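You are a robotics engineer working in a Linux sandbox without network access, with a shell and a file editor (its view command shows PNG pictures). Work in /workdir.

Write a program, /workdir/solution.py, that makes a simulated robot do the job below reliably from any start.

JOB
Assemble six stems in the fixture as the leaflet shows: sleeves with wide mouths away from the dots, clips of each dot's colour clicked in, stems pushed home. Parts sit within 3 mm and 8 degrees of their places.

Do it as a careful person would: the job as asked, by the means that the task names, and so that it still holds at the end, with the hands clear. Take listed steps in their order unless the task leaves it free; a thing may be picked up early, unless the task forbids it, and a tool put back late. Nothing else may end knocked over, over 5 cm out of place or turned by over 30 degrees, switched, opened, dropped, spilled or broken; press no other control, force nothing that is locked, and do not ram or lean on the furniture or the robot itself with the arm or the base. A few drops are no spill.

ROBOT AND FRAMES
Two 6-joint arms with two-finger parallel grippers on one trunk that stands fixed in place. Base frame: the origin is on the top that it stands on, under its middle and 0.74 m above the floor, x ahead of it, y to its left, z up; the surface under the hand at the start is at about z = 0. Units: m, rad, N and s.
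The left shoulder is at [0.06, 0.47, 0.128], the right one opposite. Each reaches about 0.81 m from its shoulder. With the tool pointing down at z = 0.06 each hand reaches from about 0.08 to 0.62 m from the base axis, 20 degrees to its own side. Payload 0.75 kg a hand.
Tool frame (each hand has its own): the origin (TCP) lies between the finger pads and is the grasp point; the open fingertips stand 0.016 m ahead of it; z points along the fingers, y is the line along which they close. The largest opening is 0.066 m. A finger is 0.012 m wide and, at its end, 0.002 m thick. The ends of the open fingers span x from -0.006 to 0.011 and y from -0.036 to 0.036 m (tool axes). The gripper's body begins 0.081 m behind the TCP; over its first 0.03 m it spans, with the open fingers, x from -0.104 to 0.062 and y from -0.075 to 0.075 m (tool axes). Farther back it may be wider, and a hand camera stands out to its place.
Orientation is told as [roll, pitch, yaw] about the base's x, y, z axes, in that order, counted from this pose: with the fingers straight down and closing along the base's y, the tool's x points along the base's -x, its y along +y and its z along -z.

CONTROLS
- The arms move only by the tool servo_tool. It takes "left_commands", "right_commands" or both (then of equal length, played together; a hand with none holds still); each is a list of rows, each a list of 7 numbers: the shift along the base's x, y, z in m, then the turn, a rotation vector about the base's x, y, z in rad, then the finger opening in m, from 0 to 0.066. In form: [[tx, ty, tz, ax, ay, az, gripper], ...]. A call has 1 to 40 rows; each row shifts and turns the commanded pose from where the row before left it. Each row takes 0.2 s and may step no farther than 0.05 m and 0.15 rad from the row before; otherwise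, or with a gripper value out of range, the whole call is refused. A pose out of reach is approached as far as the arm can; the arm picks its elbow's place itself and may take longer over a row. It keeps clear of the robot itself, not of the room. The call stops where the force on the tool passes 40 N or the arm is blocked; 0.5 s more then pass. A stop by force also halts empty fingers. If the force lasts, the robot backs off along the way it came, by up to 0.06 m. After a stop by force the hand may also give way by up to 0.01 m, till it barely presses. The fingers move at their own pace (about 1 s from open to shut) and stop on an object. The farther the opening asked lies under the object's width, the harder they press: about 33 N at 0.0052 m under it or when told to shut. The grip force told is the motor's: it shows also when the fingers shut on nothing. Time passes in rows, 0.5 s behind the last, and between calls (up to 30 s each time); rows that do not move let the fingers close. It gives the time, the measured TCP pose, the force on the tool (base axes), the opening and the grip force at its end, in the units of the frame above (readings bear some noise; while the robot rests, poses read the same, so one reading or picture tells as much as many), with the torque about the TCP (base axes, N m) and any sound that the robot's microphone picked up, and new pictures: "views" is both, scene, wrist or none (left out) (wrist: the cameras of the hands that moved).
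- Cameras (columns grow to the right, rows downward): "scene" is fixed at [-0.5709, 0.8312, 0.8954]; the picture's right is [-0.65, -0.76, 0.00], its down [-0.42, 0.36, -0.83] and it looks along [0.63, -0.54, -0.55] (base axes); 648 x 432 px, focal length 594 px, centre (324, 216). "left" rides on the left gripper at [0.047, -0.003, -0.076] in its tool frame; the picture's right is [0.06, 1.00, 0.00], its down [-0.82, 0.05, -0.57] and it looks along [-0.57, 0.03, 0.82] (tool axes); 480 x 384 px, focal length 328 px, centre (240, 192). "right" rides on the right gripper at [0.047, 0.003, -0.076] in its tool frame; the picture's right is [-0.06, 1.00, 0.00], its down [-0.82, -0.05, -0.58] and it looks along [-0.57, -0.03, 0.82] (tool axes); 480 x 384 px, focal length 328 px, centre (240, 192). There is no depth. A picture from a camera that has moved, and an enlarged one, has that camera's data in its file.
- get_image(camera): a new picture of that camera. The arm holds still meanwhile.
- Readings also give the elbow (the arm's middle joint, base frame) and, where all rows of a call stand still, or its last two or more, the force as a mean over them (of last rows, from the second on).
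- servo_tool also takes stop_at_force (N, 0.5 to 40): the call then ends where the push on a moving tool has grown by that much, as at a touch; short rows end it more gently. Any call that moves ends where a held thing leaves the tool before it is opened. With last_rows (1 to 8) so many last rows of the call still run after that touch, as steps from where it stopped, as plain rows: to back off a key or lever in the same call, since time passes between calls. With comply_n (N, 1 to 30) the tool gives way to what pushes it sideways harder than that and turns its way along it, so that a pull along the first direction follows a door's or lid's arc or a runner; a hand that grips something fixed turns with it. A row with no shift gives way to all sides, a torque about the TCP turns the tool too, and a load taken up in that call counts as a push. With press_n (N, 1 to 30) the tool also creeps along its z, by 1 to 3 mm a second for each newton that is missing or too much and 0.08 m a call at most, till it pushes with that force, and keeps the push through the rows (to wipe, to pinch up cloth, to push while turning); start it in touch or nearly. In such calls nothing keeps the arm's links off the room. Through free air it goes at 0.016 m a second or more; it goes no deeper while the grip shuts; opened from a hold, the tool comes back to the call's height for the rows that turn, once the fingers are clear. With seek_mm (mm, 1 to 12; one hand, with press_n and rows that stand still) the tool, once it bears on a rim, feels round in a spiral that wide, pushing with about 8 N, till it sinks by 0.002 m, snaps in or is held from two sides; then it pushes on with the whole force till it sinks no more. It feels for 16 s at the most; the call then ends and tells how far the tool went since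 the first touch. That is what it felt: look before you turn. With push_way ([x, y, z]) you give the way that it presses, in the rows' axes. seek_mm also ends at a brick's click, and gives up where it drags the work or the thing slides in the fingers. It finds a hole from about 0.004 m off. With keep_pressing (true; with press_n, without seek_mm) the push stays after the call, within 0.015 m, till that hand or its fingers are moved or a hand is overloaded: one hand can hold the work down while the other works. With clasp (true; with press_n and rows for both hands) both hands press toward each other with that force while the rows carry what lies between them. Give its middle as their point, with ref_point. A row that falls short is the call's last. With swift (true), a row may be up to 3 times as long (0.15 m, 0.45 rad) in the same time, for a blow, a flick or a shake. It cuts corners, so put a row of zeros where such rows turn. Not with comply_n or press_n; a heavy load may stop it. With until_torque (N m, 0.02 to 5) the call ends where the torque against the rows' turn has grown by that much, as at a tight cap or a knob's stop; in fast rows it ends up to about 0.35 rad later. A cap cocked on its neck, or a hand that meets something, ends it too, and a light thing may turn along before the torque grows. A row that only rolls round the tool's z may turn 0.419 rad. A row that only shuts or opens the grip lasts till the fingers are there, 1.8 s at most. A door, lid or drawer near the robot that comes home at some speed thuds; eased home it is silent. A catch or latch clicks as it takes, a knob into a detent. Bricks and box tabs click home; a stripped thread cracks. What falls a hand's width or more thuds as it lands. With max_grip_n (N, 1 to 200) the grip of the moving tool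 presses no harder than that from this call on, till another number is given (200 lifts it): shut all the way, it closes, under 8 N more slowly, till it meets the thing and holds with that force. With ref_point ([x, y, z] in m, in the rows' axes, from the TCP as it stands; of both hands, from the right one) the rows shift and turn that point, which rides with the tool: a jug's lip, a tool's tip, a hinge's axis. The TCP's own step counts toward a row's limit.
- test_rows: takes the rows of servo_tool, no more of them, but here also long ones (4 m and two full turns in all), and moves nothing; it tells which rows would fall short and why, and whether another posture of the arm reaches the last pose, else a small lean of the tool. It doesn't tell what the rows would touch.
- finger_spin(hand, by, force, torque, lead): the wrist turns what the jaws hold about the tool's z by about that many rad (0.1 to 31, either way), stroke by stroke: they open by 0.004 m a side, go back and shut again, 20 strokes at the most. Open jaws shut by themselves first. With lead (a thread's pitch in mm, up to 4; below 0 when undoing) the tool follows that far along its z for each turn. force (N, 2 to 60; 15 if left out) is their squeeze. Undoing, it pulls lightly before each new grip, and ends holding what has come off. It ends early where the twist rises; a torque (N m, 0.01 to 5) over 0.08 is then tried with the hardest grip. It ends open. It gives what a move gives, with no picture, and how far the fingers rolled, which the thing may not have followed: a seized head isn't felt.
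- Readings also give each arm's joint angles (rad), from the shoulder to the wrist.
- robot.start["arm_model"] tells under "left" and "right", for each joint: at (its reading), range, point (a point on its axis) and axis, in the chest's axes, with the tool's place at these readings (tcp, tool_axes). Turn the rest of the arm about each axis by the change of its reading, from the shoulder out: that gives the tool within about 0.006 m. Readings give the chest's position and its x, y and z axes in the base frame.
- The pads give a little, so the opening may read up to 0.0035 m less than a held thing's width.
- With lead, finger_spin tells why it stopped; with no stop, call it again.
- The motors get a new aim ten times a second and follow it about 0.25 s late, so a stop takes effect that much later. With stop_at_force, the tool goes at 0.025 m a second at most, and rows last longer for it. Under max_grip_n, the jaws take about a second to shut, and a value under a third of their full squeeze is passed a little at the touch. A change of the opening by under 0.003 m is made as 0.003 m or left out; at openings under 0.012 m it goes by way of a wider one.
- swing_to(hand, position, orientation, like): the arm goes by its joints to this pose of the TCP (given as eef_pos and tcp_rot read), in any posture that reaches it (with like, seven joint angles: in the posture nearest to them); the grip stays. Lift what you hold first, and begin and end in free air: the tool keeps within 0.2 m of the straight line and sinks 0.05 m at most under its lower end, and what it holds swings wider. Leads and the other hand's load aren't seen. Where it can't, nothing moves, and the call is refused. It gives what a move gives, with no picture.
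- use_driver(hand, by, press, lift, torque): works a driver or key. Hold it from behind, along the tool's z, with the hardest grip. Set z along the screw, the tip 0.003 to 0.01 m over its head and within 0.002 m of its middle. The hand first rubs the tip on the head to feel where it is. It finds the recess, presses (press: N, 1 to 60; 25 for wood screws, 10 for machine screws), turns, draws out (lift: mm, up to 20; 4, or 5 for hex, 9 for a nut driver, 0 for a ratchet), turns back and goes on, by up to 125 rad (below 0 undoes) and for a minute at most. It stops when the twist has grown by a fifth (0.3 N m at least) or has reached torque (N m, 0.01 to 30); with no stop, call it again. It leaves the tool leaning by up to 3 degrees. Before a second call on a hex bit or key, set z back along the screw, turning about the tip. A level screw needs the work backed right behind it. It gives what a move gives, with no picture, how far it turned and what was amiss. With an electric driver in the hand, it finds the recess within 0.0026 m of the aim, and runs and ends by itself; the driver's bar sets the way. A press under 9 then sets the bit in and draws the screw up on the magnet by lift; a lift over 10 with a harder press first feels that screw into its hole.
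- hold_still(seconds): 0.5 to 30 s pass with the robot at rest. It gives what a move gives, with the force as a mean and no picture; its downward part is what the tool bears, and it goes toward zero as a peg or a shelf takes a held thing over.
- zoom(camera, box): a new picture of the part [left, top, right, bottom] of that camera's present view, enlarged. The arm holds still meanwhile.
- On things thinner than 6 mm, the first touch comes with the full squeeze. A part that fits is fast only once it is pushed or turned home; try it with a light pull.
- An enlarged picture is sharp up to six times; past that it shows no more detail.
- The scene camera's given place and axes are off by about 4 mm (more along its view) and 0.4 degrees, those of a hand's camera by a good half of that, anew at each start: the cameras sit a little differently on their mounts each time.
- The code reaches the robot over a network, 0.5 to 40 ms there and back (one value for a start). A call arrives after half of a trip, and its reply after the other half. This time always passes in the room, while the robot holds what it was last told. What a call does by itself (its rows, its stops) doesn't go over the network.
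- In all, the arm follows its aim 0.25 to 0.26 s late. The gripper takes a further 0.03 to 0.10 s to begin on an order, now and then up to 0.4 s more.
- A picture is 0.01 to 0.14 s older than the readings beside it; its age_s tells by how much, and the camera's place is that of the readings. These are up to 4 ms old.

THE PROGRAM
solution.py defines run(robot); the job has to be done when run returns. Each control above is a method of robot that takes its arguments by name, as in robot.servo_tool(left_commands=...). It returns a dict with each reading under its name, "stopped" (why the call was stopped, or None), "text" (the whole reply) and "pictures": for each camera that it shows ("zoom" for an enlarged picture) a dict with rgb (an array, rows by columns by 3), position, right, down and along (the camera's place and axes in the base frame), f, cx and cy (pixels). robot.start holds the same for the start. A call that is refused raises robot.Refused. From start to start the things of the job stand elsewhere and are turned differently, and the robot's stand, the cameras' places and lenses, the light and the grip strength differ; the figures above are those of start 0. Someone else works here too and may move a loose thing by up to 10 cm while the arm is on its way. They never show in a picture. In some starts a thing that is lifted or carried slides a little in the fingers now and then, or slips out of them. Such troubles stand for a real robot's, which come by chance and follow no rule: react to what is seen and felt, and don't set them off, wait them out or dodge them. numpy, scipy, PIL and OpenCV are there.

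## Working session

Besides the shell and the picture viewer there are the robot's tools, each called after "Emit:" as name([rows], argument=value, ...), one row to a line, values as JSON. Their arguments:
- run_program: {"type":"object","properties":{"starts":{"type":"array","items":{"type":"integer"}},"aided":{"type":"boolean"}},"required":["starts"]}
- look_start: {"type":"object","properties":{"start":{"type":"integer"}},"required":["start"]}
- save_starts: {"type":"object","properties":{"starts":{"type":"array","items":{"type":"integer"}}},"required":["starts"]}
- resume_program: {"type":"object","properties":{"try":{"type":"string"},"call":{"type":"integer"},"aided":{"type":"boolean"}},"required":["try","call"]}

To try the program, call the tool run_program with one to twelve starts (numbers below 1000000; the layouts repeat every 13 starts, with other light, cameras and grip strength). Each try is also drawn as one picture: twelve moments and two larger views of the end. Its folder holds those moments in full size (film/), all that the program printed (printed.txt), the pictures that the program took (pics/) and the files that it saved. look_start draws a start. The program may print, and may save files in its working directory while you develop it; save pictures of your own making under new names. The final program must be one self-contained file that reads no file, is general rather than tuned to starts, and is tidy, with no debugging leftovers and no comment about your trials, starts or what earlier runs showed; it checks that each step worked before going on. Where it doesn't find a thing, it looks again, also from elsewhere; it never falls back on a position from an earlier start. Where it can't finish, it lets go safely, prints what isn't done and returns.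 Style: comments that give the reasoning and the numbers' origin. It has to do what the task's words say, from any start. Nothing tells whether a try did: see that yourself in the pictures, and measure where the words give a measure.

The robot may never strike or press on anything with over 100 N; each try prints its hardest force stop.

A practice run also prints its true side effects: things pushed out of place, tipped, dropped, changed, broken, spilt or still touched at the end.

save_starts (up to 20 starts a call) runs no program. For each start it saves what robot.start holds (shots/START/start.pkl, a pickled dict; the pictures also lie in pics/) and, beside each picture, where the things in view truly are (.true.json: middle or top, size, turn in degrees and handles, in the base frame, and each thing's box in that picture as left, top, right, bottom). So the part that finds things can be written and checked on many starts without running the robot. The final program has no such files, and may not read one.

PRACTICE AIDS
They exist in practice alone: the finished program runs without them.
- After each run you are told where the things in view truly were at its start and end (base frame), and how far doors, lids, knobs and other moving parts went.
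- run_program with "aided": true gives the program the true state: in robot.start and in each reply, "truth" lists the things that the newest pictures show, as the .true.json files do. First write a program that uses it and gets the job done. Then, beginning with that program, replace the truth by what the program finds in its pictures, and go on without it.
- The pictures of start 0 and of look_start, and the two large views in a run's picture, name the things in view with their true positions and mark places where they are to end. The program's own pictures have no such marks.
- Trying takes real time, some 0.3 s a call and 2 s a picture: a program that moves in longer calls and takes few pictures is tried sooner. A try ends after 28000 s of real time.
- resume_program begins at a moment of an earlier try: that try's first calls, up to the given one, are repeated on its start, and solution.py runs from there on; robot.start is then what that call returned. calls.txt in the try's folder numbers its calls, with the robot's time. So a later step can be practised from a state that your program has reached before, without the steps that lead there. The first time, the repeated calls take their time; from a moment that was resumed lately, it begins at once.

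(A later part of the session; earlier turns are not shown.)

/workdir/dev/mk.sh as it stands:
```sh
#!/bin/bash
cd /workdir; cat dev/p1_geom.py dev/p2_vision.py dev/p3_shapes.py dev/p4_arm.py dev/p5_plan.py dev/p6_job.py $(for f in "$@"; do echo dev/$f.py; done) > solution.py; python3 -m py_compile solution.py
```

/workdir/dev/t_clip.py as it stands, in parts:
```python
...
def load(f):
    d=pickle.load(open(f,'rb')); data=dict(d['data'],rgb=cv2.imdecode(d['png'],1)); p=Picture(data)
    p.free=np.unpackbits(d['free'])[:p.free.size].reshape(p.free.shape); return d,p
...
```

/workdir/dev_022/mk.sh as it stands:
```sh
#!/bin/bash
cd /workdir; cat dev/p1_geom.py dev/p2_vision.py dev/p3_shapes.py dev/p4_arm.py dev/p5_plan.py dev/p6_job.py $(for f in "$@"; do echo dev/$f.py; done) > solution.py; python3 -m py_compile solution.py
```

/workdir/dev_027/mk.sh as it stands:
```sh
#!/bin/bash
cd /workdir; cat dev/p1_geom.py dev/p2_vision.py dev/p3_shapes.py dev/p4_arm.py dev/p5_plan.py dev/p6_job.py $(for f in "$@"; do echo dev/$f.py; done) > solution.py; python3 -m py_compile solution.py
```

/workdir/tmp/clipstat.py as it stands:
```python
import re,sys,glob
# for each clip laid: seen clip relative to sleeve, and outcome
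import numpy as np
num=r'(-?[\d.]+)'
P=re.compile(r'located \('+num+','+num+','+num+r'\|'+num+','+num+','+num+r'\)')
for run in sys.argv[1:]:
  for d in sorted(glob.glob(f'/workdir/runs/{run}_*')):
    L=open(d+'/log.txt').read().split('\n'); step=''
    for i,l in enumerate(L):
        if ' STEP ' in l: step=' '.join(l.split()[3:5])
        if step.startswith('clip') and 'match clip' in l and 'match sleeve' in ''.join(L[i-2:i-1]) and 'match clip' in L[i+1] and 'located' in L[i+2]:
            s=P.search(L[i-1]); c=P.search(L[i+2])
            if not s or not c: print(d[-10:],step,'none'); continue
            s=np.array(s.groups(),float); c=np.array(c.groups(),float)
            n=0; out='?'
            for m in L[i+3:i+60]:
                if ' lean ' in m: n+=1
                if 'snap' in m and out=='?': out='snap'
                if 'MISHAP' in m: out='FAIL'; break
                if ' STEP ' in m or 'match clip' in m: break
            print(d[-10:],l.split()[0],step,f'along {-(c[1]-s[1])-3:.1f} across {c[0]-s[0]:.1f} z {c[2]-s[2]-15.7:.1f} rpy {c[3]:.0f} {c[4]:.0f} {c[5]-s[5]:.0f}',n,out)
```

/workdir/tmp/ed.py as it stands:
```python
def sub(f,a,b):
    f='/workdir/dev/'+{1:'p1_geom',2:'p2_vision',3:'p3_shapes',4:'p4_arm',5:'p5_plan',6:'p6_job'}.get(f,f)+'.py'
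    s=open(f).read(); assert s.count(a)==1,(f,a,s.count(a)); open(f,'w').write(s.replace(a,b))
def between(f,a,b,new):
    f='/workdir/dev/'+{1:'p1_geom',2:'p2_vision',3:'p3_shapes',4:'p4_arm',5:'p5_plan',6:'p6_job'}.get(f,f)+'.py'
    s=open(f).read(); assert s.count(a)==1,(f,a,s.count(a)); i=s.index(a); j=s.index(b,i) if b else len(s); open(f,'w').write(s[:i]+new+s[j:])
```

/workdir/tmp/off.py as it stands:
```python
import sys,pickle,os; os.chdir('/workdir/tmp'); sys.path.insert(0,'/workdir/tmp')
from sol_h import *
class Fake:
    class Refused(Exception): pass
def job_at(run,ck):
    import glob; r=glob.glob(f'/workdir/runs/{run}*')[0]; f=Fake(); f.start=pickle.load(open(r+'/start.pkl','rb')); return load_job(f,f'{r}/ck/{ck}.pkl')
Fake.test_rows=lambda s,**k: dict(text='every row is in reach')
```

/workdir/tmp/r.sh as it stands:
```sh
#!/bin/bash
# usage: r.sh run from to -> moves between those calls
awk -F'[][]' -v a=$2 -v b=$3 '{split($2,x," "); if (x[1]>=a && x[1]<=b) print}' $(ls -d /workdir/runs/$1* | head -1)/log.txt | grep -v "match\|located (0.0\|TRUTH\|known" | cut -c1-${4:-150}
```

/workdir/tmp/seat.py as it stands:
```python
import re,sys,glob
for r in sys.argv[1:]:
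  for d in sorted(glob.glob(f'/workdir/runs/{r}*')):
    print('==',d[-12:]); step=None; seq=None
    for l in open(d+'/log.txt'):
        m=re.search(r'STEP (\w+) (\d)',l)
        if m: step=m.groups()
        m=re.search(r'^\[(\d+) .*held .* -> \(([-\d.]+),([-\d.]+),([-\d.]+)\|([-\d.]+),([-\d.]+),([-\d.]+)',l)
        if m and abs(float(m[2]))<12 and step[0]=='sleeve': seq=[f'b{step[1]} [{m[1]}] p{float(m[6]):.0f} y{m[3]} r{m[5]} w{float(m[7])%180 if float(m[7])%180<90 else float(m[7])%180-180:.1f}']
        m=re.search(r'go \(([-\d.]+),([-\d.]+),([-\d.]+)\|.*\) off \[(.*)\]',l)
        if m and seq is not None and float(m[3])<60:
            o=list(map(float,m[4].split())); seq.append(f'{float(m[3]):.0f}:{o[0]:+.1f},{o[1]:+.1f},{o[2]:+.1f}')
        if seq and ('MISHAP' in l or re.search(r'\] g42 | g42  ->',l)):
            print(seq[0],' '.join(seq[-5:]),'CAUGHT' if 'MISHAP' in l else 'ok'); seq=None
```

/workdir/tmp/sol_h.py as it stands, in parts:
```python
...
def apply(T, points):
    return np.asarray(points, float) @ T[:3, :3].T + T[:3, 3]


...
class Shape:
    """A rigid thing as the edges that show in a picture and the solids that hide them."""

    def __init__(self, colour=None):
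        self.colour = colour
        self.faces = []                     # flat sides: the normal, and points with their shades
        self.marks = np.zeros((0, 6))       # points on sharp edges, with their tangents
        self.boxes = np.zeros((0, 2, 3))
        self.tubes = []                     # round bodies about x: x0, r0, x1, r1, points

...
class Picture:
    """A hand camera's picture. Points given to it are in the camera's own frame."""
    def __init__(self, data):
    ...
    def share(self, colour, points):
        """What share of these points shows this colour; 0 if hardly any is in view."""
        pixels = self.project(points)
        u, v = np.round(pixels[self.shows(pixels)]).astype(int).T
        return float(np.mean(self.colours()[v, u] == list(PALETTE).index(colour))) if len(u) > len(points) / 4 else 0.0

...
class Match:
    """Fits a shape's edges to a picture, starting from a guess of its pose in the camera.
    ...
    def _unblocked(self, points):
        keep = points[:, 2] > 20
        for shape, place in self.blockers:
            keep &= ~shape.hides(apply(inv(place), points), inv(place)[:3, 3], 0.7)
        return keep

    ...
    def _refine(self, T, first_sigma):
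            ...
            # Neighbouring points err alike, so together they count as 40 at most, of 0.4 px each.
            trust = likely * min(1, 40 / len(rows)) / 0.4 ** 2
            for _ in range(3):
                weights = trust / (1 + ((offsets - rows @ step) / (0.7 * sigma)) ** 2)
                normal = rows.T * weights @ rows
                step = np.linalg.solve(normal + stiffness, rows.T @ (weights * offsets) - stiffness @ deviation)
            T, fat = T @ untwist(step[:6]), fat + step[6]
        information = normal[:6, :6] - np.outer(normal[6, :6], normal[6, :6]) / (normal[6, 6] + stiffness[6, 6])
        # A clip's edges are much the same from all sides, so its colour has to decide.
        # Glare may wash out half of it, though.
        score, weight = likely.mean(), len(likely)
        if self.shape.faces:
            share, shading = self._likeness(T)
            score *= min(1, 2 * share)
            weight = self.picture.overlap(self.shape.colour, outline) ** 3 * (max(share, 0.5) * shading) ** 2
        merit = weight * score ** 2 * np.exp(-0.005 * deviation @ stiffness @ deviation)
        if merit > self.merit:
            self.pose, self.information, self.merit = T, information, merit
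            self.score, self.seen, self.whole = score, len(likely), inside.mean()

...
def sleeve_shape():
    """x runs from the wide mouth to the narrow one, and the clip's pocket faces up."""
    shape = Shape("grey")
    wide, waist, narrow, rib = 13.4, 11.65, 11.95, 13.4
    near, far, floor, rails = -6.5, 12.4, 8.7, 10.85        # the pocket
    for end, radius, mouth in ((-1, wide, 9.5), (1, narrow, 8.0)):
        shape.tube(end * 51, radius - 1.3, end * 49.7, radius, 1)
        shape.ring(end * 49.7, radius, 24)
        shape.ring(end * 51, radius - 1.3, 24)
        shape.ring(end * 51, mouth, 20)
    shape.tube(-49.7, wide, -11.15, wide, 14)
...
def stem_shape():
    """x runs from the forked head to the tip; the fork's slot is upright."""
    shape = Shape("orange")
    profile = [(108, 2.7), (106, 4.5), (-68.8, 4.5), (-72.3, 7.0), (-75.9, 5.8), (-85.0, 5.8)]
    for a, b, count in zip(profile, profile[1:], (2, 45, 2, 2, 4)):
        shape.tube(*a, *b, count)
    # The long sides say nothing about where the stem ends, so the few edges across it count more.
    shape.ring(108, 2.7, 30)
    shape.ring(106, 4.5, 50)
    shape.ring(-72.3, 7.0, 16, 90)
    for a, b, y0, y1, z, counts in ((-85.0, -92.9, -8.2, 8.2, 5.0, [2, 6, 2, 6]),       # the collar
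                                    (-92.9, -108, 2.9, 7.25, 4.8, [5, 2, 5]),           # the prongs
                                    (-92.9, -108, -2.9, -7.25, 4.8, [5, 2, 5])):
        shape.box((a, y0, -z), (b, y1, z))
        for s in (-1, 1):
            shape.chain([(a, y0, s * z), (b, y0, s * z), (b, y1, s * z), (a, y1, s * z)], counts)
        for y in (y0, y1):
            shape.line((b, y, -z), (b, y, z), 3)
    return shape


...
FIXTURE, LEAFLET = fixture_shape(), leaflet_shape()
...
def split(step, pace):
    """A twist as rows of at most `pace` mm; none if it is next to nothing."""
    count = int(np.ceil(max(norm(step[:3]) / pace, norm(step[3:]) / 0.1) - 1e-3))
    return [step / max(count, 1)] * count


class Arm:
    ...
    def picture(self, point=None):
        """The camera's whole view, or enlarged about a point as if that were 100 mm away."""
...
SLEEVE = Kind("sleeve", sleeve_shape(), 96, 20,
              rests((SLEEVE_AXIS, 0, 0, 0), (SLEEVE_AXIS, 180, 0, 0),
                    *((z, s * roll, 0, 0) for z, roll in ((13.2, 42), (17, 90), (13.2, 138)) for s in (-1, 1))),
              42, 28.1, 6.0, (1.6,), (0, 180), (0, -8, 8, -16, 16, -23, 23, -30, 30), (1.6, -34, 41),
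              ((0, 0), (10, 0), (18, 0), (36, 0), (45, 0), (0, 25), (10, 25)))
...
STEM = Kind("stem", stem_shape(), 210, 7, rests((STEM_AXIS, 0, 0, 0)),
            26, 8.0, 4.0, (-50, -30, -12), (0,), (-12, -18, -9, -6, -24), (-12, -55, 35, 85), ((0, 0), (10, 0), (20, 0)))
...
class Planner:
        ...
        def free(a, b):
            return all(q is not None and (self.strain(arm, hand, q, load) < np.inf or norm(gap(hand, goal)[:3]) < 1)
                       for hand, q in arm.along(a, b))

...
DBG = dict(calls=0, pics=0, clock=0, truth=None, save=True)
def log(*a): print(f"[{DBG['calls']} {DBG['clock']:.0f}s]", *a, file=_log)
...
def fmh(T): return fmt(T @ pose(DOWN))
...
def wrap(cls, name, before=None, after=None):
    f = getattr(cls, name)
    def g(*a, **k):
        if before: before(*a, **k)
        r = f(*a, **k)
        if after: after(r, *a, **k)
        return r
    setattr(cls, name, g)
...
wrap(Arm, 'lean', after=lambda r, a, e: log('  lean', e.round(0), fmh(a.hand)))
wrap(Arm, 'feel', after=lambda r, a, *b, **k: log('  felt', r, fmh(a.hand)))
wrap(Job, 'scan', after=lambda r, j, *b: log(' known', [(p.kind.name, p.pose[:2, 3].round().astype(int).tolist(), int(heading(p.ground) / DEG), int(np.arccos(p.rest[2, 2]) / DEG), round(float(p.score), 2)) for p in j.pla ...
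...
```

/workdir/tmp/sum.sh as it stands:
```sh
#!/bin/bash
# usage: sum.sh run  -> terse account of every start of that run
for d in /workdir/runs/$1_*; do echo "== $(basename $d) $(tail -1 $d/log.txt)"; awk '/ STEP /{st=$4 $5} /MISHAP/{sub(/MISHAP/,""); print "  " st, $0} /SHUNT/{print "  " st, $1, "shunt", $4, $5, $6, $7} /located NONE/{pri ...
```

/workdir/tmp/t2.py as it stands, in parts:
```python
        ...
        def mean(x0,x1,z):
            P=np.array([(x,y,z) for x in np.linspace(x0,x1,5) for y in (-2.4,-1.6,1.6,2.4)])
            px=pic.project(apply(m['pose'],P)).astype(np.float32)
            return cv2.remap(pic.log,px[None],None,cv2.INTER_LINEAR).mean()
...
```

View /workdir/tmp/a.png

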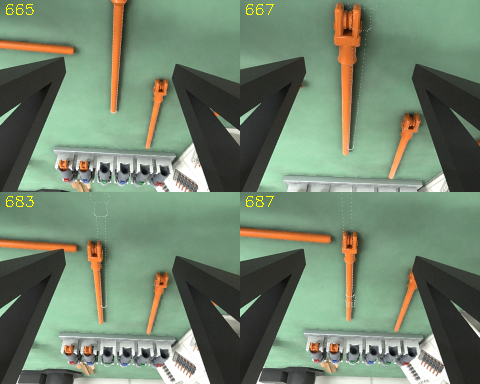

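```bash
cd /workdir; dev/mk.sh hooks; cp solution.py tmp/sol_h.py; cat > tmp/axis.py <<'EOF'
import sys; sys.path.insert(0,'/workdir/tmp')
from off import *
import glob
DBG['save']=False
out=[]
for d in sorted(glob.glob('/workdir/runs/040*')+glob.glob('/workdir/runs/039*')):
  for f in glob.glob(d+'/o/*.pkl'):
    P=pickle.load(open(f,'rb'))
    if not P['arm'] or P['arm']['width']<60: continue
    cam=P['arm']['hand']@P['arm']['mount']; pic=None
    for name,L in(('stem',216),('sleeve',102)):
        ms=[m for m in P['ms'] if m['name']==name and (cam@m['pose'])[2,3]<22 and m['score']>0.4]
        if not ms or cam[2,3]>215: continue
        m=max(ms,key=lambda m:m['merit'])
        if pic is None:
            pic=Picture(dict(P['data'],rgb=cv2.imdecode(P['png'],1))); pic.free=np.unpackbits(P['free'])[:pic.free.size].reshape(pic.free.shape)
        pts=apply(m['pose'],[(x*L,0,0) for x in np.linspace(-.42,.45,30)])
        out.append((name,d[-10:],f.split('/')[-1],round(m['score'],2),round(pic.share('table',pts),2),round(pic.share('orange' if name=='stem' else 'grey',pts),2)))
for name in('stem','sleeve'):
    o=[x for x in out if x[0]==name]; print(name,len(o),np.percentile([x[3] for x in o],[0,2,5,20,50]))
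    for x in o:
        if x[3]<0.56 or x[4]>0.05 or x[5]<0.7: print(x)
EOF
python3 tmp/axis.py
```

```text
stem 134 [0.45 0.6  0.74 0.79 0.82]
('stem', '40_start11', '687.pkl', np.float64(0.45), 0.25, 0.75)
('stem', '40_start11', '683.pkl', np.float64(0.47), 0.83, 0.03)
('stem', '40_start11', '667.pkl', np.float64(0.51), 0.86, 0.1)
('stem', '040_start4', '227.pkl', np.float64(0.87), 0.0, 0.04)
('stem', '040_start4', '857.pkl', np.float64(0.79), 0.0, 0.07)
('stem', '040_start4', '853.pkl', np.float64(0.86), 0.0, 0.0)
('stem', '040_start4', '859.pkl', np.float64(0.83), 0.0, 0.03)
('stem', '040_start8', '845.pkl', np.float64(0.89), 0.0, 0.15)
('stem', '040_start8', '847.pkl', np.float64(0.85), 0.0, 0.11)
sleeve 147 [0.41 0.53 0.58 0.64 0.68]
('sleeve', '039_start6', '335.pkl', np.float64(0.45), 0.0, 0.7)
('sleeve', '039_start6', '359.pkl', np.float64(0.43), 0.05, 0.95)
('sleeve', '039_start6', '377.pkl', np.float64(0.41), 0.0, 1.0)
('sleeve', '039_start9', '313.pkl', np.float64(0.54), 0.0, 1.0)
('sleeve', '039_start9', '289.pkl', np.float64(0.55), 0.0, 1.0)
```

```bash
cd /workdir; python3 - <<'EOF'
import sys; sys.path.insert(0,'/workdir/tmp')
from ed import *
sub(1,'''    def __init__(self, colour=None):
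        self.colour = colour
''','''    def __init__(self, colour=None, solid=0.0):
        self.colour = colour
        self.core = np.outer(np.linspace(-solid, solid, 30 if solid else 0), (1, 0, 0))     # points inside it
''')
sub(3,'Shape("grey")','Shape("grey", 44)')
sub(3,'Shape("orange")','Shape("orange", 90)')
sub(2,'''        # A clip's edges are much the same from all sides, so its colour has to decide.
        # Glare may wash out half of it, though.
        score, weight = likely.mean(), len(likely)
''','''        # A long thing may be fitted to a shadow, but then the table shows through it.
        core = apply(T, self.shape.core)
        score, weight = likely.mean() * (1 - self.picture.share("table", core[self._unblocked(core)])), len(likely)
        # A clip's edges are much the same from all sides, so its colour has to decide.
        # Glare may wash out half of it, though.
''')
sub('hooks',"wrap(Arm, 'feel', after=lambda r, a, *b, **k: log('  felt', r, fmh(a.hand)))","wrap(Arm, 'feel', after=lambda r, a, *b, **k: log('  felt', fmh(a.hand)))")
EOF
dev/mk.sh hooks; cp solution.py tmp/sol_h.py; python3 - <<'EOF'
import sys; sys.path.insert(0,'/workdir/tmp')
from off import *
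DBG['save']=False
P=pickle.load(open('/workdir/runs/040_start11/o/667.pkl','rb')); pic=Picture(dict(P['data'],rgb=cv2.imdecode(P['png'],1)))
m=P['ms'][0]; print(Match(pic,STEM.shape,m['guess'],m['cov']).score, Match(pic,FIXTURE,m['guess'],m['cov']).score, Match(pic,STEM.shape,m['guess'],m['cov'],[(SLEEVE.shape,m['guess'])]).score)
EOF
for n in 229 873; do grep -E "^\[$n " runs/040_start4/log.txt | grep -v match | cut -c1-120; done;  tmp/r.sh 040_start12 564 575 120 | grep -v "s\]   [lr] "; tmp/r.sh 040_start8 332 357 130 | grep -v "s\]   [lr] .*w[0-9][0-9.]* $" | tail -18
```

```text
0.4075192997344403 0.1006697923818509 0.4427293305794815
[229 398s]   located NONE score 0.24 hand (-186.4,156.4,33.0|-0.2,-12.0,129.8)
[873 1143s]   held (42.4,-0.0,-17.8|0.0,26.7,-0.0) -> (41.0,0.0,-17.3|0.2,27.1,0.1)
[873 1143s]   located (0.0,0.0,0.0|0.0,0.0,0.0) score 0.77 hand (75.7,66.9,87.9|0.5,-22.8,-90.8)
[873 1143s]   located NONE score 0.44 hand (75.7,66.9,87.9|0.5,-22.8,-90.8)
[564 712s]  CHOSE ('green clip', '(-207.8,-287.4,20.0|0.0,0.0,-74.6)', 'right', 4.4, '(-2.5,0.0,0.5|0.0,-30.0,180.0)', '
[565 720s]   go (-197.8,-323.7,90.0|-0.0,-30.0,105.4) off [ 2.7 -1.4 19.8]
[566 720s]   located (-203.9,-286.1,20.0|0.0,-0.0,-72.6) score 0.55 hand (-195.2,-325.1,109.6|1.9,-27.9,105.4)
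[567 721s]   go (-200.1,-298.1,46.5|0.0,-30.0,107.4) off [-0.5  0.4 -2. ]
[568 721s]   located NONE score 0.41 hand (-200.6,-297.6,44.5|1.0,-29.9,107.1)
[569 723s]   go (-192.0,-322.3,90.0|1.0,-29.9,107.1) off [1.5 2.  0.7]
[570 726s]   go (-76.2,-296.9,152.1|0.0,0.0,180.0) off [ 1.2 -3.7 -3.7]
[336 532s]   located (-329.8,-213.3,12.5|0.2,-0.3,-110.7) score 0.69 hand (-310.6,-222.7,33.8|45.4,0.8,68.9)
[337 533s]   go (-318.9,-219.2,24.8|45.0,0.0,69.3) off [ 2.2 -0.7  1.3]
[338 534s]   go (-323.5,-217.5,19.9|45.0,0.0,69.3) off [ 0.2 -0.1  0.3]
[339 535s]   go (-329.5,-215.2,13.5|45.0,0.0,69.3) off [1.3 0.4 1.4]
[340 536s]   go (-329.5,-215.2,13.5|45.3,0.0,69.3) off [1.  1.  1.3]
[341 536s]   go (-329.5,-215.2,13.5|45.3,-0.0,69.3) off [1.  1.  1.2]
[343 539s]   go (-332.0,-215.2,28.0|45.1,-0.0,69.7) off [-1.1  1.8 -1.4]
[344 540s]   go (-273.0,-235.4,90.0|45.3,-0.1,70.0) off [-4.3  2.3 -0.4]
[346 544s]   go (-34.6,-194.4,90.0|3.0,0.3,100.0) off [-0.9  1.4 -4.8]
[347 546s]   go (-37.6,-195.2,31.9|3.0,0.3,100.0) off [-0.1 -1.7  2. ]
[348 547s]   go (-38.6,-195.5,20.4|3.0,0.3,100.0) off [-0.6  0.  -0.2]
[349 548s]   go (-38.6,-195.5,15.4|3.0,0.3,100.0) off [-0.4 -0.1 -0.1]
[350 548s]   go (-38.6,-195.5,12.4|2.8,0.3,100.0) off [-0.4  0.1  1.4]
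[351 549s]   go (-38.6,-195.5,12.4|2.9,0.3,100.0) off [-0.4  0.2  1.3]
[352 550s]   go (-38.6,-195.5,12.4|2.9,0.4,100.0) off [1.2 1.  0.6]
[355 553s]   go (-36.1,-193.8,43.0|2.5,0.1,100.2) off [-0.6  0.3 -1.6]
[356 553s]  CHOSE ('sleeve', '(-39.0,-193.0,13.2|42.0,0.0,-80.0)', 'right', 5.0, '(1.6,1.1,-1.7|-33.0,0.0,180.0)', 'SHUNT')
[357 554s]   go (-34.5,-193.0,90.0|2.7,0.1,100.2) off [ 1.   1.7 -1.5]
```

Emit:
run_program(starts=[104,105,106,107,109,111], aided=true)

```text
start 104: the program ran to its end; ended at 1133 s after 863 calls; force stops 0; side effects: none; picture: runs/042_start104/film.png
truly, at the start (base frame, m): large grey sleeve middle [0.15, -0.043, 0.013], turned -97.0 degrees; thick orange stem middle [0.12, 0.244, 0.006], turned -117.0 degrees; large grey sleeve middle [0.324, -0.347, 0.013], turned 94.0 degrees; thick orange stem middle [0.29, 0.396, 0.006], turned -93.0 degrees; large grey sleeve middle [0.423, -0.181, 0.013], turned 158.0 degrees; thick orange stem middle [0.339, 0.298, 0.006], turned -86.0 degrees; large grey sleeve middle [0.091, -0.27, 0.013], turned 151.0 degrees; thick orange stem middle [0.387, 0.274, 0.006], turned -94.0 degrees; large grey sleeve middle [0.515, -0.309, 0.013], turned -99.0 degrees; thick orange stem middle [0.432, 0.308, 0.006], turned -90.0 degrees; large grey sleeve middle [0.434, -0.407, 0.013], turned -80.0 degrees; thick orange stem middle [0.557, 0.338, 0.006], turned 38.0 degrees; red clip middle [0.255, -0.164, 0.02], turned -93.0 degrees; blue clip middle [0.251, -0.24, 0.02], turned -93.0 degrees; green clip middle [0.247, -0.316, 0.02], turned -93.0 degrees; blue clip middle [0.249, -0.278, 0.02], turned -93.0 degrees
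truly, at the end (base frame, m): large grey sleeve middle [0.245, 0.001, 0.043], turned -90.0 degrees; thick orange stem middle [0.487, -0.031, 0.04], turned -90.0 degrees; large grey sleeve middle [0.437, 0.001, 0.043], turned -90.0 degrees; thick orange stem middle [0.341, -0.031, 0.04], turned -90.0 degrees; large grey sleeve middle [0.389, 0.001, 0.043], turned -90.0 degrees; thick orange stem middle [0.293, -0.031, 0.04], turned -90.0 degrees; large grey sleeve middle [0.486, 0.001, 0.043], turned -90.0 degrees; thick orange stem middle [0.246, -0.031, 0.04], turned -90.0 degrees; large grey sleeve middle [0.294, 0.001, 0.043], turned -90.0 degrees; thick orange stem middle [0.389, -0.031, 0.04], turned -90.0 degrees; large grey sleeve middle [0.342, 0.001, 0.043], turned -90.0 degrees; thick orange stem middle [0.437, -0.031, 0.04], turned -90.0 degrees; green clip middle [0.437, -0.002, 0.055], turned -91.0 degrees; red clip middle [0.486, -0.002, 0.055], turned -91.0 degrees; clip board middle [0.25, -0.259, 0.008], turned -93.0 degrees; cordless inspection lamp middle [0.1, 0.739, 0.238], turned -145.0 degrees
truly, parts that move: cordless inspection lamp switch slides from 0 (shut) to 2 (open) mm: -0 at the start, -0 to -0 on the way, -0 at the end
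Bay 1: the sleeve is caught on the posts.
Bay 4: the sleeve does not sit in its cradle.
Bay 5: the sleeve does not sit in its cradle.
Bay 5: the fingers did not close on the stem.
All six stems are assembled.

start 105: the program ran to its end; ended at 1001 s after 757 calls; force stops 0; side effects: none; picture: runs/042_start105/film.png
truly, at the start (base frame, m): large grey sleeve middle [0.074, -0.227, 0.013], turned -80.0 degrees; thick orange stem middle [0.154, 0.187, 0.006], turned 85.0 degrees; large grey sleeve middle [0.488, -0.247, 0.013], turned 178.0 degrees; thick orange stem middle [0.256, 0.203, 0.006], turned -73.0 degrees; large grey sleeve middle [0.308, -0.311, 0.013], turned 91.0 degrees; thick orange stem middle [0.324, 0.309, 0.006], turned -88.0 degrees; large grey sleeve middle [0.451, -0.364, 0.013], turned -81.0 degrees; thick orange stem middle [0.372, 0.349, 0.006], turned -86.0 degrees; large grey sleeve middle [0.455, -0.14, 0.013], turned -10.0 degrees; thick orange stem middle [0.42, 0.225, 0.006], turned -92.0 degrees; large grey sleeve middle [0.246, -0.498, 0.013], turned -120.0 degrees; thick orange stem middle [0.598, 0.341, 0.006], turned -114.0 degrees; clip board middle [0.238, -0.279, 0.008], turned -92.0 degrees; cordless inspection lamp middle [0.101, 0.739, 0.238], turned -145.0 degrees; cordless inspection lamp switch middle [0.104, 0.654, 0.032], slid to -0.0 (shut 0.0, open 0.002)
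truly, at the end (base frame, m): large grey sleeve middle [0.486, 0.001, 0.043], turned -90.0 degrees; thick orange stem middle [0.245, -0.031, 0.04], turned -90.0 degrees; large grey sleeve middle [0.341, 0.001, 0.043], turned -90.0 degrees; thick orange stem middle [0.294, -0.031, 0.04], turned -90.0 degrees; large grey sleeve middle [0.437, 0.001, 0.043], turned -90.0 degrees; thick orange stem middle [0.389, -0.031, 0.04], turned -90.0 degrees; large grey sleeve middle [0.39, 0.001, 0.043], turned -90.0 degrees; thick orange stem middle [0.438, -0.031, 0.04], turned -90.0 degrees; large grey sleeve middle [0.246, 0.001, 0.043], turned -90.0 degrees; thick orange stem middle [0.342, -0.031, 0.04], turned -90.0 degrees; large grey sleeve middle [0.294, 0.001, 0.043], turned -90.0 degrees; thick orange stem middle [0.486, -0.032, 0.04], turned -90.0 degrees; red clip middle [0.486, -0.002, 0.055], turned -90.0 degrees; green clip middle [0.437, -0.002, 0.055], turned -92.0 degrees; clip board middle [0.238, -0.279, 0.008], turned -92.0 degrees; cordless inspection lamp middle [0.101, 0.739, 0.238], turned -145.0 degrees
truly, parts that move: cordless inspection lamp switch slides from 0 (shut) to 2 (open) mm: -0 at the start, -0 to -0 on the way, -0 at the end
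All six stems are assembled.

start 106: the program ran to its end; ended at 1101 s after 829 calls; force stops 0; side effects: none; picture: runs/042_start106/film.png
truly, at the start (base frame, m): large grey sleeve middle [0.073, -0.159, 0.013], turned 55.0 degrees; thick orange stem middle [0.043, 0.183, 0.006], turned -173.0 degrees; large grey sleeve middle [0.438, -0.38, 0.013], turned 99.0 degrees; thick orange stem middle [0.23, 0.299, 0.006], turned -88.0 degrees; large grey sleeve middle [0.362, -0.236, 0.013], turned 166.0 degrees; thick orange stem middle [0.272, 0.311, 0.006], turned -92.0 degrees; large grey sleeve middle [0.269, -0.23, 0.013], turned -86.0 degrees; thick orange stem middle [0.335, 0.272, 0.006], turned -91.0 degrees; large grey sleeve middle [0.3, -0.131, 0.013], turned 11.0 degrees; thick orange stem middle [0.174, 0.379, 0.006], turned -92.0 degrees; large grey sleeve middle [0.307, -0.378, 0.013], turned 96.0 degrees; thick orange stem middle [0.518, 0.357, 0.006], turned 52.0 degrees; red clip middle [0.208, -0.199, 0.02], turned -91.0 degrees; blue clip middle [0.207, -0.275, 0.02], turned -91.0 degrees; green clip middle [0.206, -0.351, 0.02], turned -91.0 degrees; blue clip middle [0.206, -0.313, 0.02], turned -91.0 degrees
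truly, at the end (base frame, m): large grey sleeve middle [0.244, 0.001, 0.043], turned -90.0 degrees; thick orange stem middle [0.291, -0.031, 0.04], turned -90.0 degrees; large grey sleeve middle [0.387, 0.001, 0.043], turned -90.0 degrees; thick orange stem middle [0.197, -0.031, 0.04], turned -90.0 degrees; large grey sleeve middle [0.34, 0.001, 0.043], turned -90.0 degrees; thick orange stem middle [0.388, -0.031, 0.04], turned -90.0 degrees; large grey sleeve middle [0.291, 0.002, 0.043], turned -90.0 degrees; thick orange stem middle [0.34, -0.031, 0.04], turned -90.0 degrees; large grey sleeve middle [0.195, 0.001, 0.043], turned -90.0 degrees; thick orange stem middle [0.436, -0.031, 0.04], turned -90.0 degrees; large grey sleeve middle [0.436, 0.001, 0.043], turned -90.0 degrees; thick orange stem middle [0.244, -0.031, 0.04], turned -90.0 degrees; red clip middle [0.195, -0.002, 0.055], turned -90.0 degrees; blue clip middle [0.34, -0.002, 0.055], turned -90.0 degrees; green clip middle [0.291, -0.001, 0.055], turned -90.0 degrees; blue clip middle [0.244, -0.002, 0.055], turned -89.0 degrees
All six stems are assembled.

start 107: the program ran to its end; ended at 1497 s after 1127 calls; force stops 0; side effects: none; picture: runs/042_start107/film.png
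truly, at the start (base frame, m): large grey sleeve middle [0.507, -0.415, 0.013], turned -106.0 degrees; thick orange stem middle [0.267, 0.216, 0.006], turned -79.0 degrees; large grey sleeve middle [0.286, -0.46, 0.013], turned 99.0 degrees; thick orange stem middle [0.106, 0.294, 0.006], turned -112.0 degrees; large grey sleeve middle [0.368, -0.251, 0.013], turned -110.0 degrees; thick orange stem middle [0.325, 0.276, 0.006], turned -88.0 degrees; large grey sleeve middle [0.409, -0.4, 0.013], turned -53.0 degrees; thick orange stem middle [0.38, 0.224, 0.006], turned -85.0 degrees; large grey sleeve middle [0.638, -0.296, 0.013], turned -16.0 degrees; thick orange stem middle [0.447, 0.332, 0.006], turned -94.0 degrees; large grey sleeve middle [0.444, -0.264, 0.013], turned -91.0 degrees; thick orange stem middle [0.64, 0.338, 0.006], turned -54.0 degrees; cordless inspection lamp middle [0.1, 0.739, 0.238], turned -145.0 degrees; clip board middle [0.147, -0.288, 0.008], turned -70.0 degrees
truly, at the end (base frame, m): large grey sleeve middle [0.342, 0.001, 0.043], turned -90.0 degrees; thick orange stem middle [0.246, -0.031, 0.04], turned -90.0 degrees; large grey sleeve middle [0.485, 0.001, 0.043], turned -90.0 degrees; thick orange stem middle [0.485, -0.031, 0.04], turned -90.0 degrees; large grey sleeve middle [0.39, 0.001, 0.043], turned -90.0 degrees; thick orange stem middle [0.294, -0.031, 0.04], turned -90.0 degrees; large grey sleeve middle [0.294, 0.001, 0.043], turned -90.0 degrees; thick orange stem middle [0.39, -0.031, 0.04], turned -90.0 degrees; large grey sleeve middle [0.437, 0.001, 0.043], turned -90.0 degrees; thick orange stem middle [0.438, -0.031, 0.04], turned -90.0 degrees; large grey sleeve middle [0.246, 0.001, 0.043], turned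 -90.0 degrees; thick orange stem middle [0.342, -0.031, 0.04], turned -90.0 degrees; red clip middle [0.246, -0.002, 0.055], turned -91.0 degrees; blue clip middle [0.294, -0.002, 0.055], turned -91.0 degrees; green clip middle [0.437, -0.002, 0.055], turned -89.0 degrees; red clip middle [0.485, -0.002, 0.055], turned -91.0 degrees
Bay 2: the clip has not clicked in.
Bay 2: the clip has not clicked in.
Bay 3: the clip has not clicked in.
Bay 6: the clip has not clicked in.
Bay 4: the stem is stuck.
Bay 5: the fingers did not close on the stem.
Bay 6: the stem has slipped out.
All six stems are assembled.

start 109: the program ran to its end; ended at 972 s after 770 calls; force stops 0; side effects: none; picture: runs/042_start109/film.png
truly, at the start (base frame, m): large grey sleeve middle [0.366, -0.23, 0.013], turned -104.0 degrees; thick orange stem middle [0.153, 0.221, 0.006], turned -61.0 degrees; large grey sleeve middle [0.311, -0.489, 0.013], turned 24.0 degrees; thick orange stem middle [0.271, 0.249, 0.006], turned -100.0 degrees; large grey sleeve middle [0.263, -0.361, 0.013], turned 73.0 degrees; thick orange stem middle [0.551, 0.349, 0.006], turned 43.0 degrees; large grey sleeve middle [0.333, -0.357, 0.013], turned -93.0 degrees; thick orange stem middle [0.335, 0.223, 0.006], turned -96.0 degrees; large grey sleeve middle [0.458, -0.407, 0.013], turned 95.0 degrees; thick orange stem middle [0.391, 0.304, 0.006], turned -87.0 degrees; large grey sleeve middle [0.498, -0.278, 0.013], turned 176.0 degrees; thick orange stem middle [0.43, 0.306, 0.006], turned -90.0 degrees; red clip middle [0.187, -0.164, 0.02], turned -100.0 degrees; blue clip middle [0.174, -0.239, 0.02], turned -100.0 degrees; red clip middle [0.18, -0.201, 0.02], turned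 -100.0 degrees; clip board middle [0.17, -0.258, 0.008], turned -100.0 degrees
truly, at the end (base frame, m): large grey sleeve middle [0.435, 0.002, 0.043], turned -90.0 degrees; thick orange stem middle [0.434, -0.031, 0.04], turned -90.0 degrees; large grey sleeve middle [0.243, 0.001, 0.043], turned -90.0 degrees; thick orange stem middle [0.243, -0.031, 0.04], turned -90.0 degrees; large grey sleeve middle [0.292, 0.001, 0.043], turned -90.0 degrees; thick orange stem middle [0.387, -0.031, 0.04], turned -91.0 degrees; large grey sleeve middle [0.387, 0.002, 0.043], turned -90.0 degrees; thick orange stem middle [0.195, -0.031, 0.04], turned -90.0 degrees; large grey sleeve middle [0.34, 0.001, 0.043], turned -90.0 degrees; thick orange stem middle [0.291, -0.031, 0.04], turned -90.0 degrees; large grey sleeve middle [0.195, 0.001, 0.043], turned -90.0 degrees; thick orange stem middle [0.34, -0.031, 0.04], turned -90.0 degrees; red clip middle [0.195, -0.002, 0.055], turned -92.0 degrees; blue clip middle [0.34, -0.002, 0.055], turned -90.0 degrees; green clip middle [0.387, -0.001, 0.055], turned -89.0 degrees; blue clip middle [0.243, -0.002, 0.055], turned -91.0 degrees
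All six stems are assembled.

start 111: the program ran to its end; ended at 1012 s after 783 calls; force stops 0; side effects: none; picture: runs/042_start111/film.png
truly, at the start (base frame, m): large grey sleeve middle [0.34, -0.191, 0.013], turned -87.0 degrees; thick orange stem middle [0.214, 0.333, 0.006], turned -96.0 degrees; large grey sleeve middle [0.303, -0.414, 0.013], turned 54.0 degrees; thick orange stem middle [0.147, 0.191, 0.006], turned -98.0 degrees; large grey sleeve middle [0.426, -0.428, 0.013], turned 1.0 degrees; thick orange stem middle [0.292, 0.357, 0.006], turned -86.0 degrees; large grey sleeve middle [-0.004, -0.236, 0.013], turned 74.0 degrees; thick orange stem middle [0.34, 0.399, 0.006], turned -94.0 degrees; large grey sleeve middle [0.432, -0.166, 0.013], turned -64.0 degrees; thick orange stem middle [0.385, 0.297, 0.006], turned -89.0 degrees; large grey sleeve middle [0.473, -0.281, 0.013], turned -168.0 degrees; thick orange stem middle [0.489, 0.413, 0.006], turned -91.0 degrees; clip board middle [0.2, -0.3, 0.008], turned -96.0 degrees; cordless inspection lamp middle [0.051, 0.739, 0.238], turned -145.0 degrees
truly, at the end (base frame, m): large grey sleeve middle [0.387, 0.001, 0.043], turned -90.0 degrees; thick orange stem middle [0.244, -0.031, 0.04], turned -90.0 degrees; large grey sleeve middle [0.34, 0.001, 0.043], turned -90.0 degrees; thick orange stem middle [0.195, -0.031, 0.04], turned -90.0 degrees; large grey sleeve middle [0.243, 0.001, 0.043], turned -90.0 degrees; thick orange stem middle [0.339, -0.031, 0.04], turned -90.0 degrees; large grey sleeve middle [0.436, 0.001, 0.043], turned -90.0 degrees; thick orange stem middle [0.388, -0.031, 0.04], turned -90.0 degrees; large grey sleeve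 middle [0.195, 0.001, 0.043], turned -90.0 degrees; thick orange stem middle [0.292, -0.031, 0.04], turned -90.0 degrees; large grey sleeve middle [0.292, 0.001, 0.043], turned -90.0 degrees; thick orange stem middle [0.436, -0.032, 0.04], turned -90.0 degrees; red clip middle [0.436, -0.002, 0.055], turned -92.0 degrees; blue clip middle [0.34, -0.002, 0.055], turned -90.0 degrees; green clip middle [0.292, -0.002, 0.055], turned -89.0 degrees; blue clip middle [0.243, -0.002, 0.055], turned -90.0 degrees
All six stems are assembled.
```

```bash
cd /workdir; tmp/sum.sh 042 22 | grep -v "shunt ('stem\|shunt ('sleeve" | cut -c1-90; python3 tmp/clipstat.py 042 | grep -v "[3-5] snap" | cut -c1-100; python3 tmp/seat.py 042_start104 | sed 's/b[0-9] \[[0-9]*\] p[-0-9]* y[-0-9.]* r[-0-9.]* w[-0-9.]* //' | cut -c1-150
```

```text
== 042_start104 [863 1134s] END real 904s
  sleeve0 [100 215s]  the sleeve is caught on the posts
  stem0 [163 none 0.00
  sleeve3 [273 438s]  the sleeve does not sit in its cradle
  sleeve4 [326 519s]  the sleeve does not sit in its cradle
  stem2 [606 none 0.00
  stem4 [725 986s]  the fingers did not close on the stem
== 042_start105 [757 1001s] END real 770s
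  stem3 [576 none 0.00
== 042_start106 [829 1101s] END real 839s
  clip4 [462 shunt ('green clip', '(-107.1,-386.6,20.0|0.0,0.0,-91.6)', 'right',
== 042_start107 [1127 1497s] END real 1101s
  sleeve0 [70 none 0.00
  clip1 [403 636s]  the clip has not clicked in
  clip1 [444 685s]  the clip has not clicked in
  clip2 [477 shunt ('green clip', '(-186.2,-380.1,20.0|0.0,0.0,-70.0)', 'right',
  clip2 [536 791s]  the clip has not clicked in
  clip2 [540 shunt ('green clip', '(-22.3,-0.7,63.7|78.9,89.5,79.1)', 'left',
  clip2 [543 shunt ('green clip', '(-20.1,-2.5,60.5|104.2,-2.0,-89.7)', 'right',
  clip2 [568 shunt ('green clip', '(49.3,-141.1,5.4|90.0,-0.0,-89.2)', 'right',
  clip3 [606 shunt ('blue clip', '(-212.9,-308.1,20.0|0.0,0.0,-70.9)', 'right',
  clip4 [654 shunt ('green clip', '(-200.6,-341.9,20.0|0.0,0.0,-69.4)', 'right',
  clip5 [704 shunt ('red clip', '(-238.3,-236.7,20.0|0.0,0.0,-70.1)', 'right',
  clip5 [760 1074s]  the clip has not clicked in
  stem2 [867 none 0.32
  stem3 [927 1267s]  the stem is stuck
  stem4 [981 1325s]  the fingers did not close on the stem
  stem4 [998 none 0.33
  stem5 [1048 1397s]  the stem has slipped out
== 042_start109 [770 972s] END real 757s
  stem0 [138 none 0.39
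  clip2 [322 shunt ('green clip', '(-158.8,-351.2,20.0|0.0,0.0,-101.7)', 'right',
  clip4 [404 shunt ('green clip', '(-155.4,-316.8,20.0|0.0,0.0,-99.9)', 'right',
== 042_start111 [783 1012s] END real 778s
  clip2 [352 shunt ('green clip', '(-119.5,-356.0,20.0|0.0,0.0,-98.4)', 'right',
  clip4 [432 shunt ('green clip', '(-122.8,-393.8,20.0|0.0,0.0,-96.2)', 'right',
  clip4 [434 shunt ('green clip', '(-124.9,-395.7,20.0|0.0,0.0,-96.4)', 'right',
2_start107 [403 clip 1 along -2.7 across 1.1 z 0.1 rpy 2 -0 -9 0 FAIL
2_start107 [431 clip 1 along 0.4 across 0.8 z -0.0 rpy 0 -2 8 7 ?
2_start107 [444 clip 1 along -1.6 across -0.2 z -0.1 rpy -2 1 -3 0 FAIL
2_start107 [521 clip 2 along -0.9 across 0.0 z 0.0 rpy -3 -2 -1 7 ?
2_start107 [536 clip 2 along -0.8 across -0.1 z 0.1 rpy -0 2 6 0 FAIL
2_start107 [746 clip 5 along 1.3 across 1.3 z -0.2 rpy 4 7 6 7 ?
2_start107 [760 clip 5 along 1.2 across 0.8 z -0.1 rpy 0 2 7 0 FAIL
== 042_start104
48:-0.5,+0.3,-1.5 42:+1.0,-2.1,+3.1 55:-0.2,+0.6,+1.9 48:-1.7,-0.9,-1.5 42:-0.4,-2.2,+3.1 CAUGHT
b0 [104] p33 y-0.1 r0.1 w-0.1 56:+0.1,-0.5,+1.2 49:-1.7,-0.3,-0.2 43:+0.3,-2.3,+0.8 ok
b1 [211] p-1 y0.0 r0.1 w0.3 52:+0.5,+1.0,+0.2 45:+1.1,+0.6,-0.2 39:+0.4,-2.6,+0.3 ok
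b2 [234] p-8 y0.0 r0.9 w-0.6 54:+1.5,-0.5,-0.9 48:+0.8,+2.8,+2.0 42:+1.0,-3.3,+1.3 ok
b3 [262] p-16 y-0.2 r-0.3 w-0.5 58:+1.1,-1.6,-0.5 51:-1.4,+1.2,-0.2 45:+1.2,-2.0,+1.3 ok
b3 [291] p-16 y-0.0 r-1.0 w-0.4 55:+1.4,+1.6,+2.1 48:-0.2,-0.3,-0.5 42:+0.6,-3.2,+0.3 ok
b4 [315] p-23 y0.1 r-0.4 w-0.1 55:+0.1,-0.4,-0.5 48:+1.6,-0.4,-0.6 42:+1.9,-1.7,+3.1 ok
b4 [342] p-28 y-0.0 r0.7 w0.1 55:+0.5,-2.0,+3.2 48:+0.1,+0.6,+0.6 42:+0.4,-1.9,+1.3 ok
b5 [386] p-29 y0.1 r-0.0 w0.6 55:+2.2,-1.6,-0.7 48:+1.7,+1.1,+2.7 42:+0.8,-1.9,+1.3 ok
```

```bash
cd /workdir; tmp/r.sh 042_start104 87 100 120 | grep -v "s\]   [lr] " | tail -12;  tmp/r.sh 042_start104 264 273 125;  tmp/r.sh 042_start104 317 326 125
```

```text
[90 204s]   go (-119.6,-13.7,55.4|0.3,35.1,90.1) off [ 0.6 -0.6 -0.6]
[91 205s]   go (-119.6,-10.2,48.4|0.3,35.1,90.1) off [-0.5  0.3 -1.5]
[92 206s]   go (-119.6,-4.7,42.4|0.3,35.1,90.1) off [ 1.  -2.1  3.1]
[93 208s]   go (-120.2,-17.2,64.4|0.3,35.1,90.1) off [ 2.4 -0.2 -0.6]
[94 209s]   go (-120.2,-13.7,55.4|0.3,35.1,90.1) off [-0.2  0.6  1.9]
[95 210s]   go (-120.2,-10.2,48.4|0.3,35.1,90.1) off [-1.7 -0.9 -1.5]
[96 211s]   go (-120.2,-4.7,42.4|0.3,35.1,90.1) off [-0.4 -2.2  3.1]
[97 212s]   lean [-0.  2. -4.] (-120.7,-6.9,45.8|-0.4,35.7,89.7)
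[98 213s]   lean [-0.  2. -4.] (-120.7,-6.8,45.8|-0.5,35.6,89.4)
[99 214s]   lean [-0.  2. -4.] (-120.7,-6.8,45.7|-0.6,35.4,89.4)
[100 215s]   lean [-0.  2. -4.] (-120.6,-5.9,41.8|-0.7,35.1,89.1)
[100 215s] MISHAP the sleeve is caught on the posts
[264 430s]   r 3 [ -2.8  -0.1 -14.2] g0  -> [388.8  -6.4  68.6] F [0.5, 1.5, 2.7] w27.6 
[264 430s]   go (23.8,-6.1,57.6|0.4,9.9,-89.5) off [ 1.1 -1.6 -0.5]
[265 431s]   r 4 [ 0.8  8.7 -1.4] g0  -> [386.3  -0.1  61.7] F [-6.5, -9.3, -1.4] w27.6 
[265 431s]   go (23.8,-2.6,50.6|0.4,9.9,-89.5) off [-1.4  1.2 -0.2]
[266 432s]   r 4 [ 1.4  3.5 -6. ] g0  -> [388.8   2.3  57.2] F [-8.2, -11.6, 0.5] w27.5 
[266 432s]   go (23.8,2.9,44.6|0.4,9.9,-89.5) off [ 1.2 -2.   1.3]
[267 433s]   r 2 [-4.2  1.3 -6.9] g0  -> [388.9   2.   53.2] F [-2.1, -4.9, 2.9] w27.2 
[267 433s]   lean [-0.  2. -4.] (25.0,0.5,41.9|0.3,9.3,-89.5)
[268 434s]   r 2 [-4.2  1.3 -6.9] g0  -> [389.1   2.1  53.3] F [-2.1, -8.0, 8.4] w26.6 
[268 434s]   lean [-0.  2. -4.] (25.2,0.6,42.0|0.3,9.3,-89.5)
[269 435s]   r 1 [12.1 -6.3 16.4] g0  -> [389.1   2.1  53.6] F [0.2, 0.0, 2.6] w26.5 
[270 436s]   r 1 [0. 0. 0.] g42  -> [389.2   2.1  53.6] F [0.1, 0.0, -1.2] w41.5 
[271 437s]   r 4 [ 2.9 -4.1 40.3] g42  -> [391.3  -0.4  85.3] F [3.1, 4.6, -2.6] w41.5 
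[271 437s]   go (25.1,-4.2,71.8|0.4,9.2,-89.5) off [1.9 2.3 2. ]
[272 438s]   r 2 [-8.7 15.9  2.2] g66  -> [385.4  12.3 101.7] F [-7.3, -11.2, -1.5] w65.5 
[272 438s]   go (22.1,12.2,90.0|0.5,9.4,-89.2) off [-1.  -1.8  0.3]
[273 438s]   located (23.0,0.5,44.0|-7.0,0.3,-90.3) score 0.62 hand (21.2,10.1,89.4|0.8,9.0,-88.9)
[273 438s] MISHAP the sleeve does not sit in its cradle
[317 511s]   r 3 [  3.7  -3.  -14.5] g0  -> [434.9  -5.4  64.7] F [0.7, 0.8, 3.2] w27.8 
[317 511s]   go (71.5,-4.6,55.1|0.4,16.6,-89.7) off [ 0.1 -0.4 -0.5]
[318 512s]   r 3 [-1.   9.1 -1.2] g0  -> [436.3  -2.   57.3] F [-8.1, -8.9, 0.0] w27.8 
[318 512s]   go (71.5,-1.1,48.1|0.4,16.6,-89.7) off [ 1.6 -0.4 -0.6]
[319 513s]   r 4 [-1.4  5.6 -5.4] g0  -> [436.2   2.3  55.2] F [-4.1, -6.8, 2.3] w27.8 
[319 513s]   go (71.5,4.4,42.1|0.4,16.6,-89.7) off [ 1.9 -1.7  3.1]
[320 514s]   r 2 [-4.8  1.5 -7.8] g0  -> [436.    2.2  50. ] F [-5.7, -9.6, 4.0] w27.5 
[320 514s]   lean [-0.  2. -4.] (73.1,2.5,39.9|0.8,16.4,-90.1)
[321 515s]   r 2 [-4.9  1.5 -7.7] g0  -> [436.    2.3  49.9] F [-4.2, -9.2, 8.2] w27.5 
[321 515s]   lean [-0.  2. -4.] (73.1,2.6,39.8|0.8,16.4,-90.1)
[322 516s]   r 1 [11.7 -6.6 18.3] g0  -> [435.8   2.3  50.1] F [7.9, 8.9, 2.9] w27.4 
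[323 517s]   r 1 [0. 0. 0.] g42  -> [435.3   1.8  47.3] F [5.3, 5.9, 0.1] w42.4 
[324 518s]   r 4 [  0.3 -12.   30.5] g42  -> [432.2  -8.1  68.5] F [2.7, 3.1, -3.7] w42.4 
[324 518s]   go (72.0,-6.4,66.0|0.8,16.4,-90.2) off [-3.3 -1.5 -7.7]
[325 519s]   r 3 [ 0.1 19.4 22.8] g66  -> [438.7   9.5 107.5] F [-8.2, -11.1, -1.8] w66.0 
[325 519s]   go (70.6,6.5,90.0|0.2,15.8,-90.1) off [4.5 3.  7.6]
[326 519s]   located (73.3,0.3,43.1|7.9,-0.3,-90.3) score 0.64 hand (74.8,9.4,96.5|0.9,16.5,-89.9)
[326 519s] MISHAP the sleeve does not sit in its cradle
```

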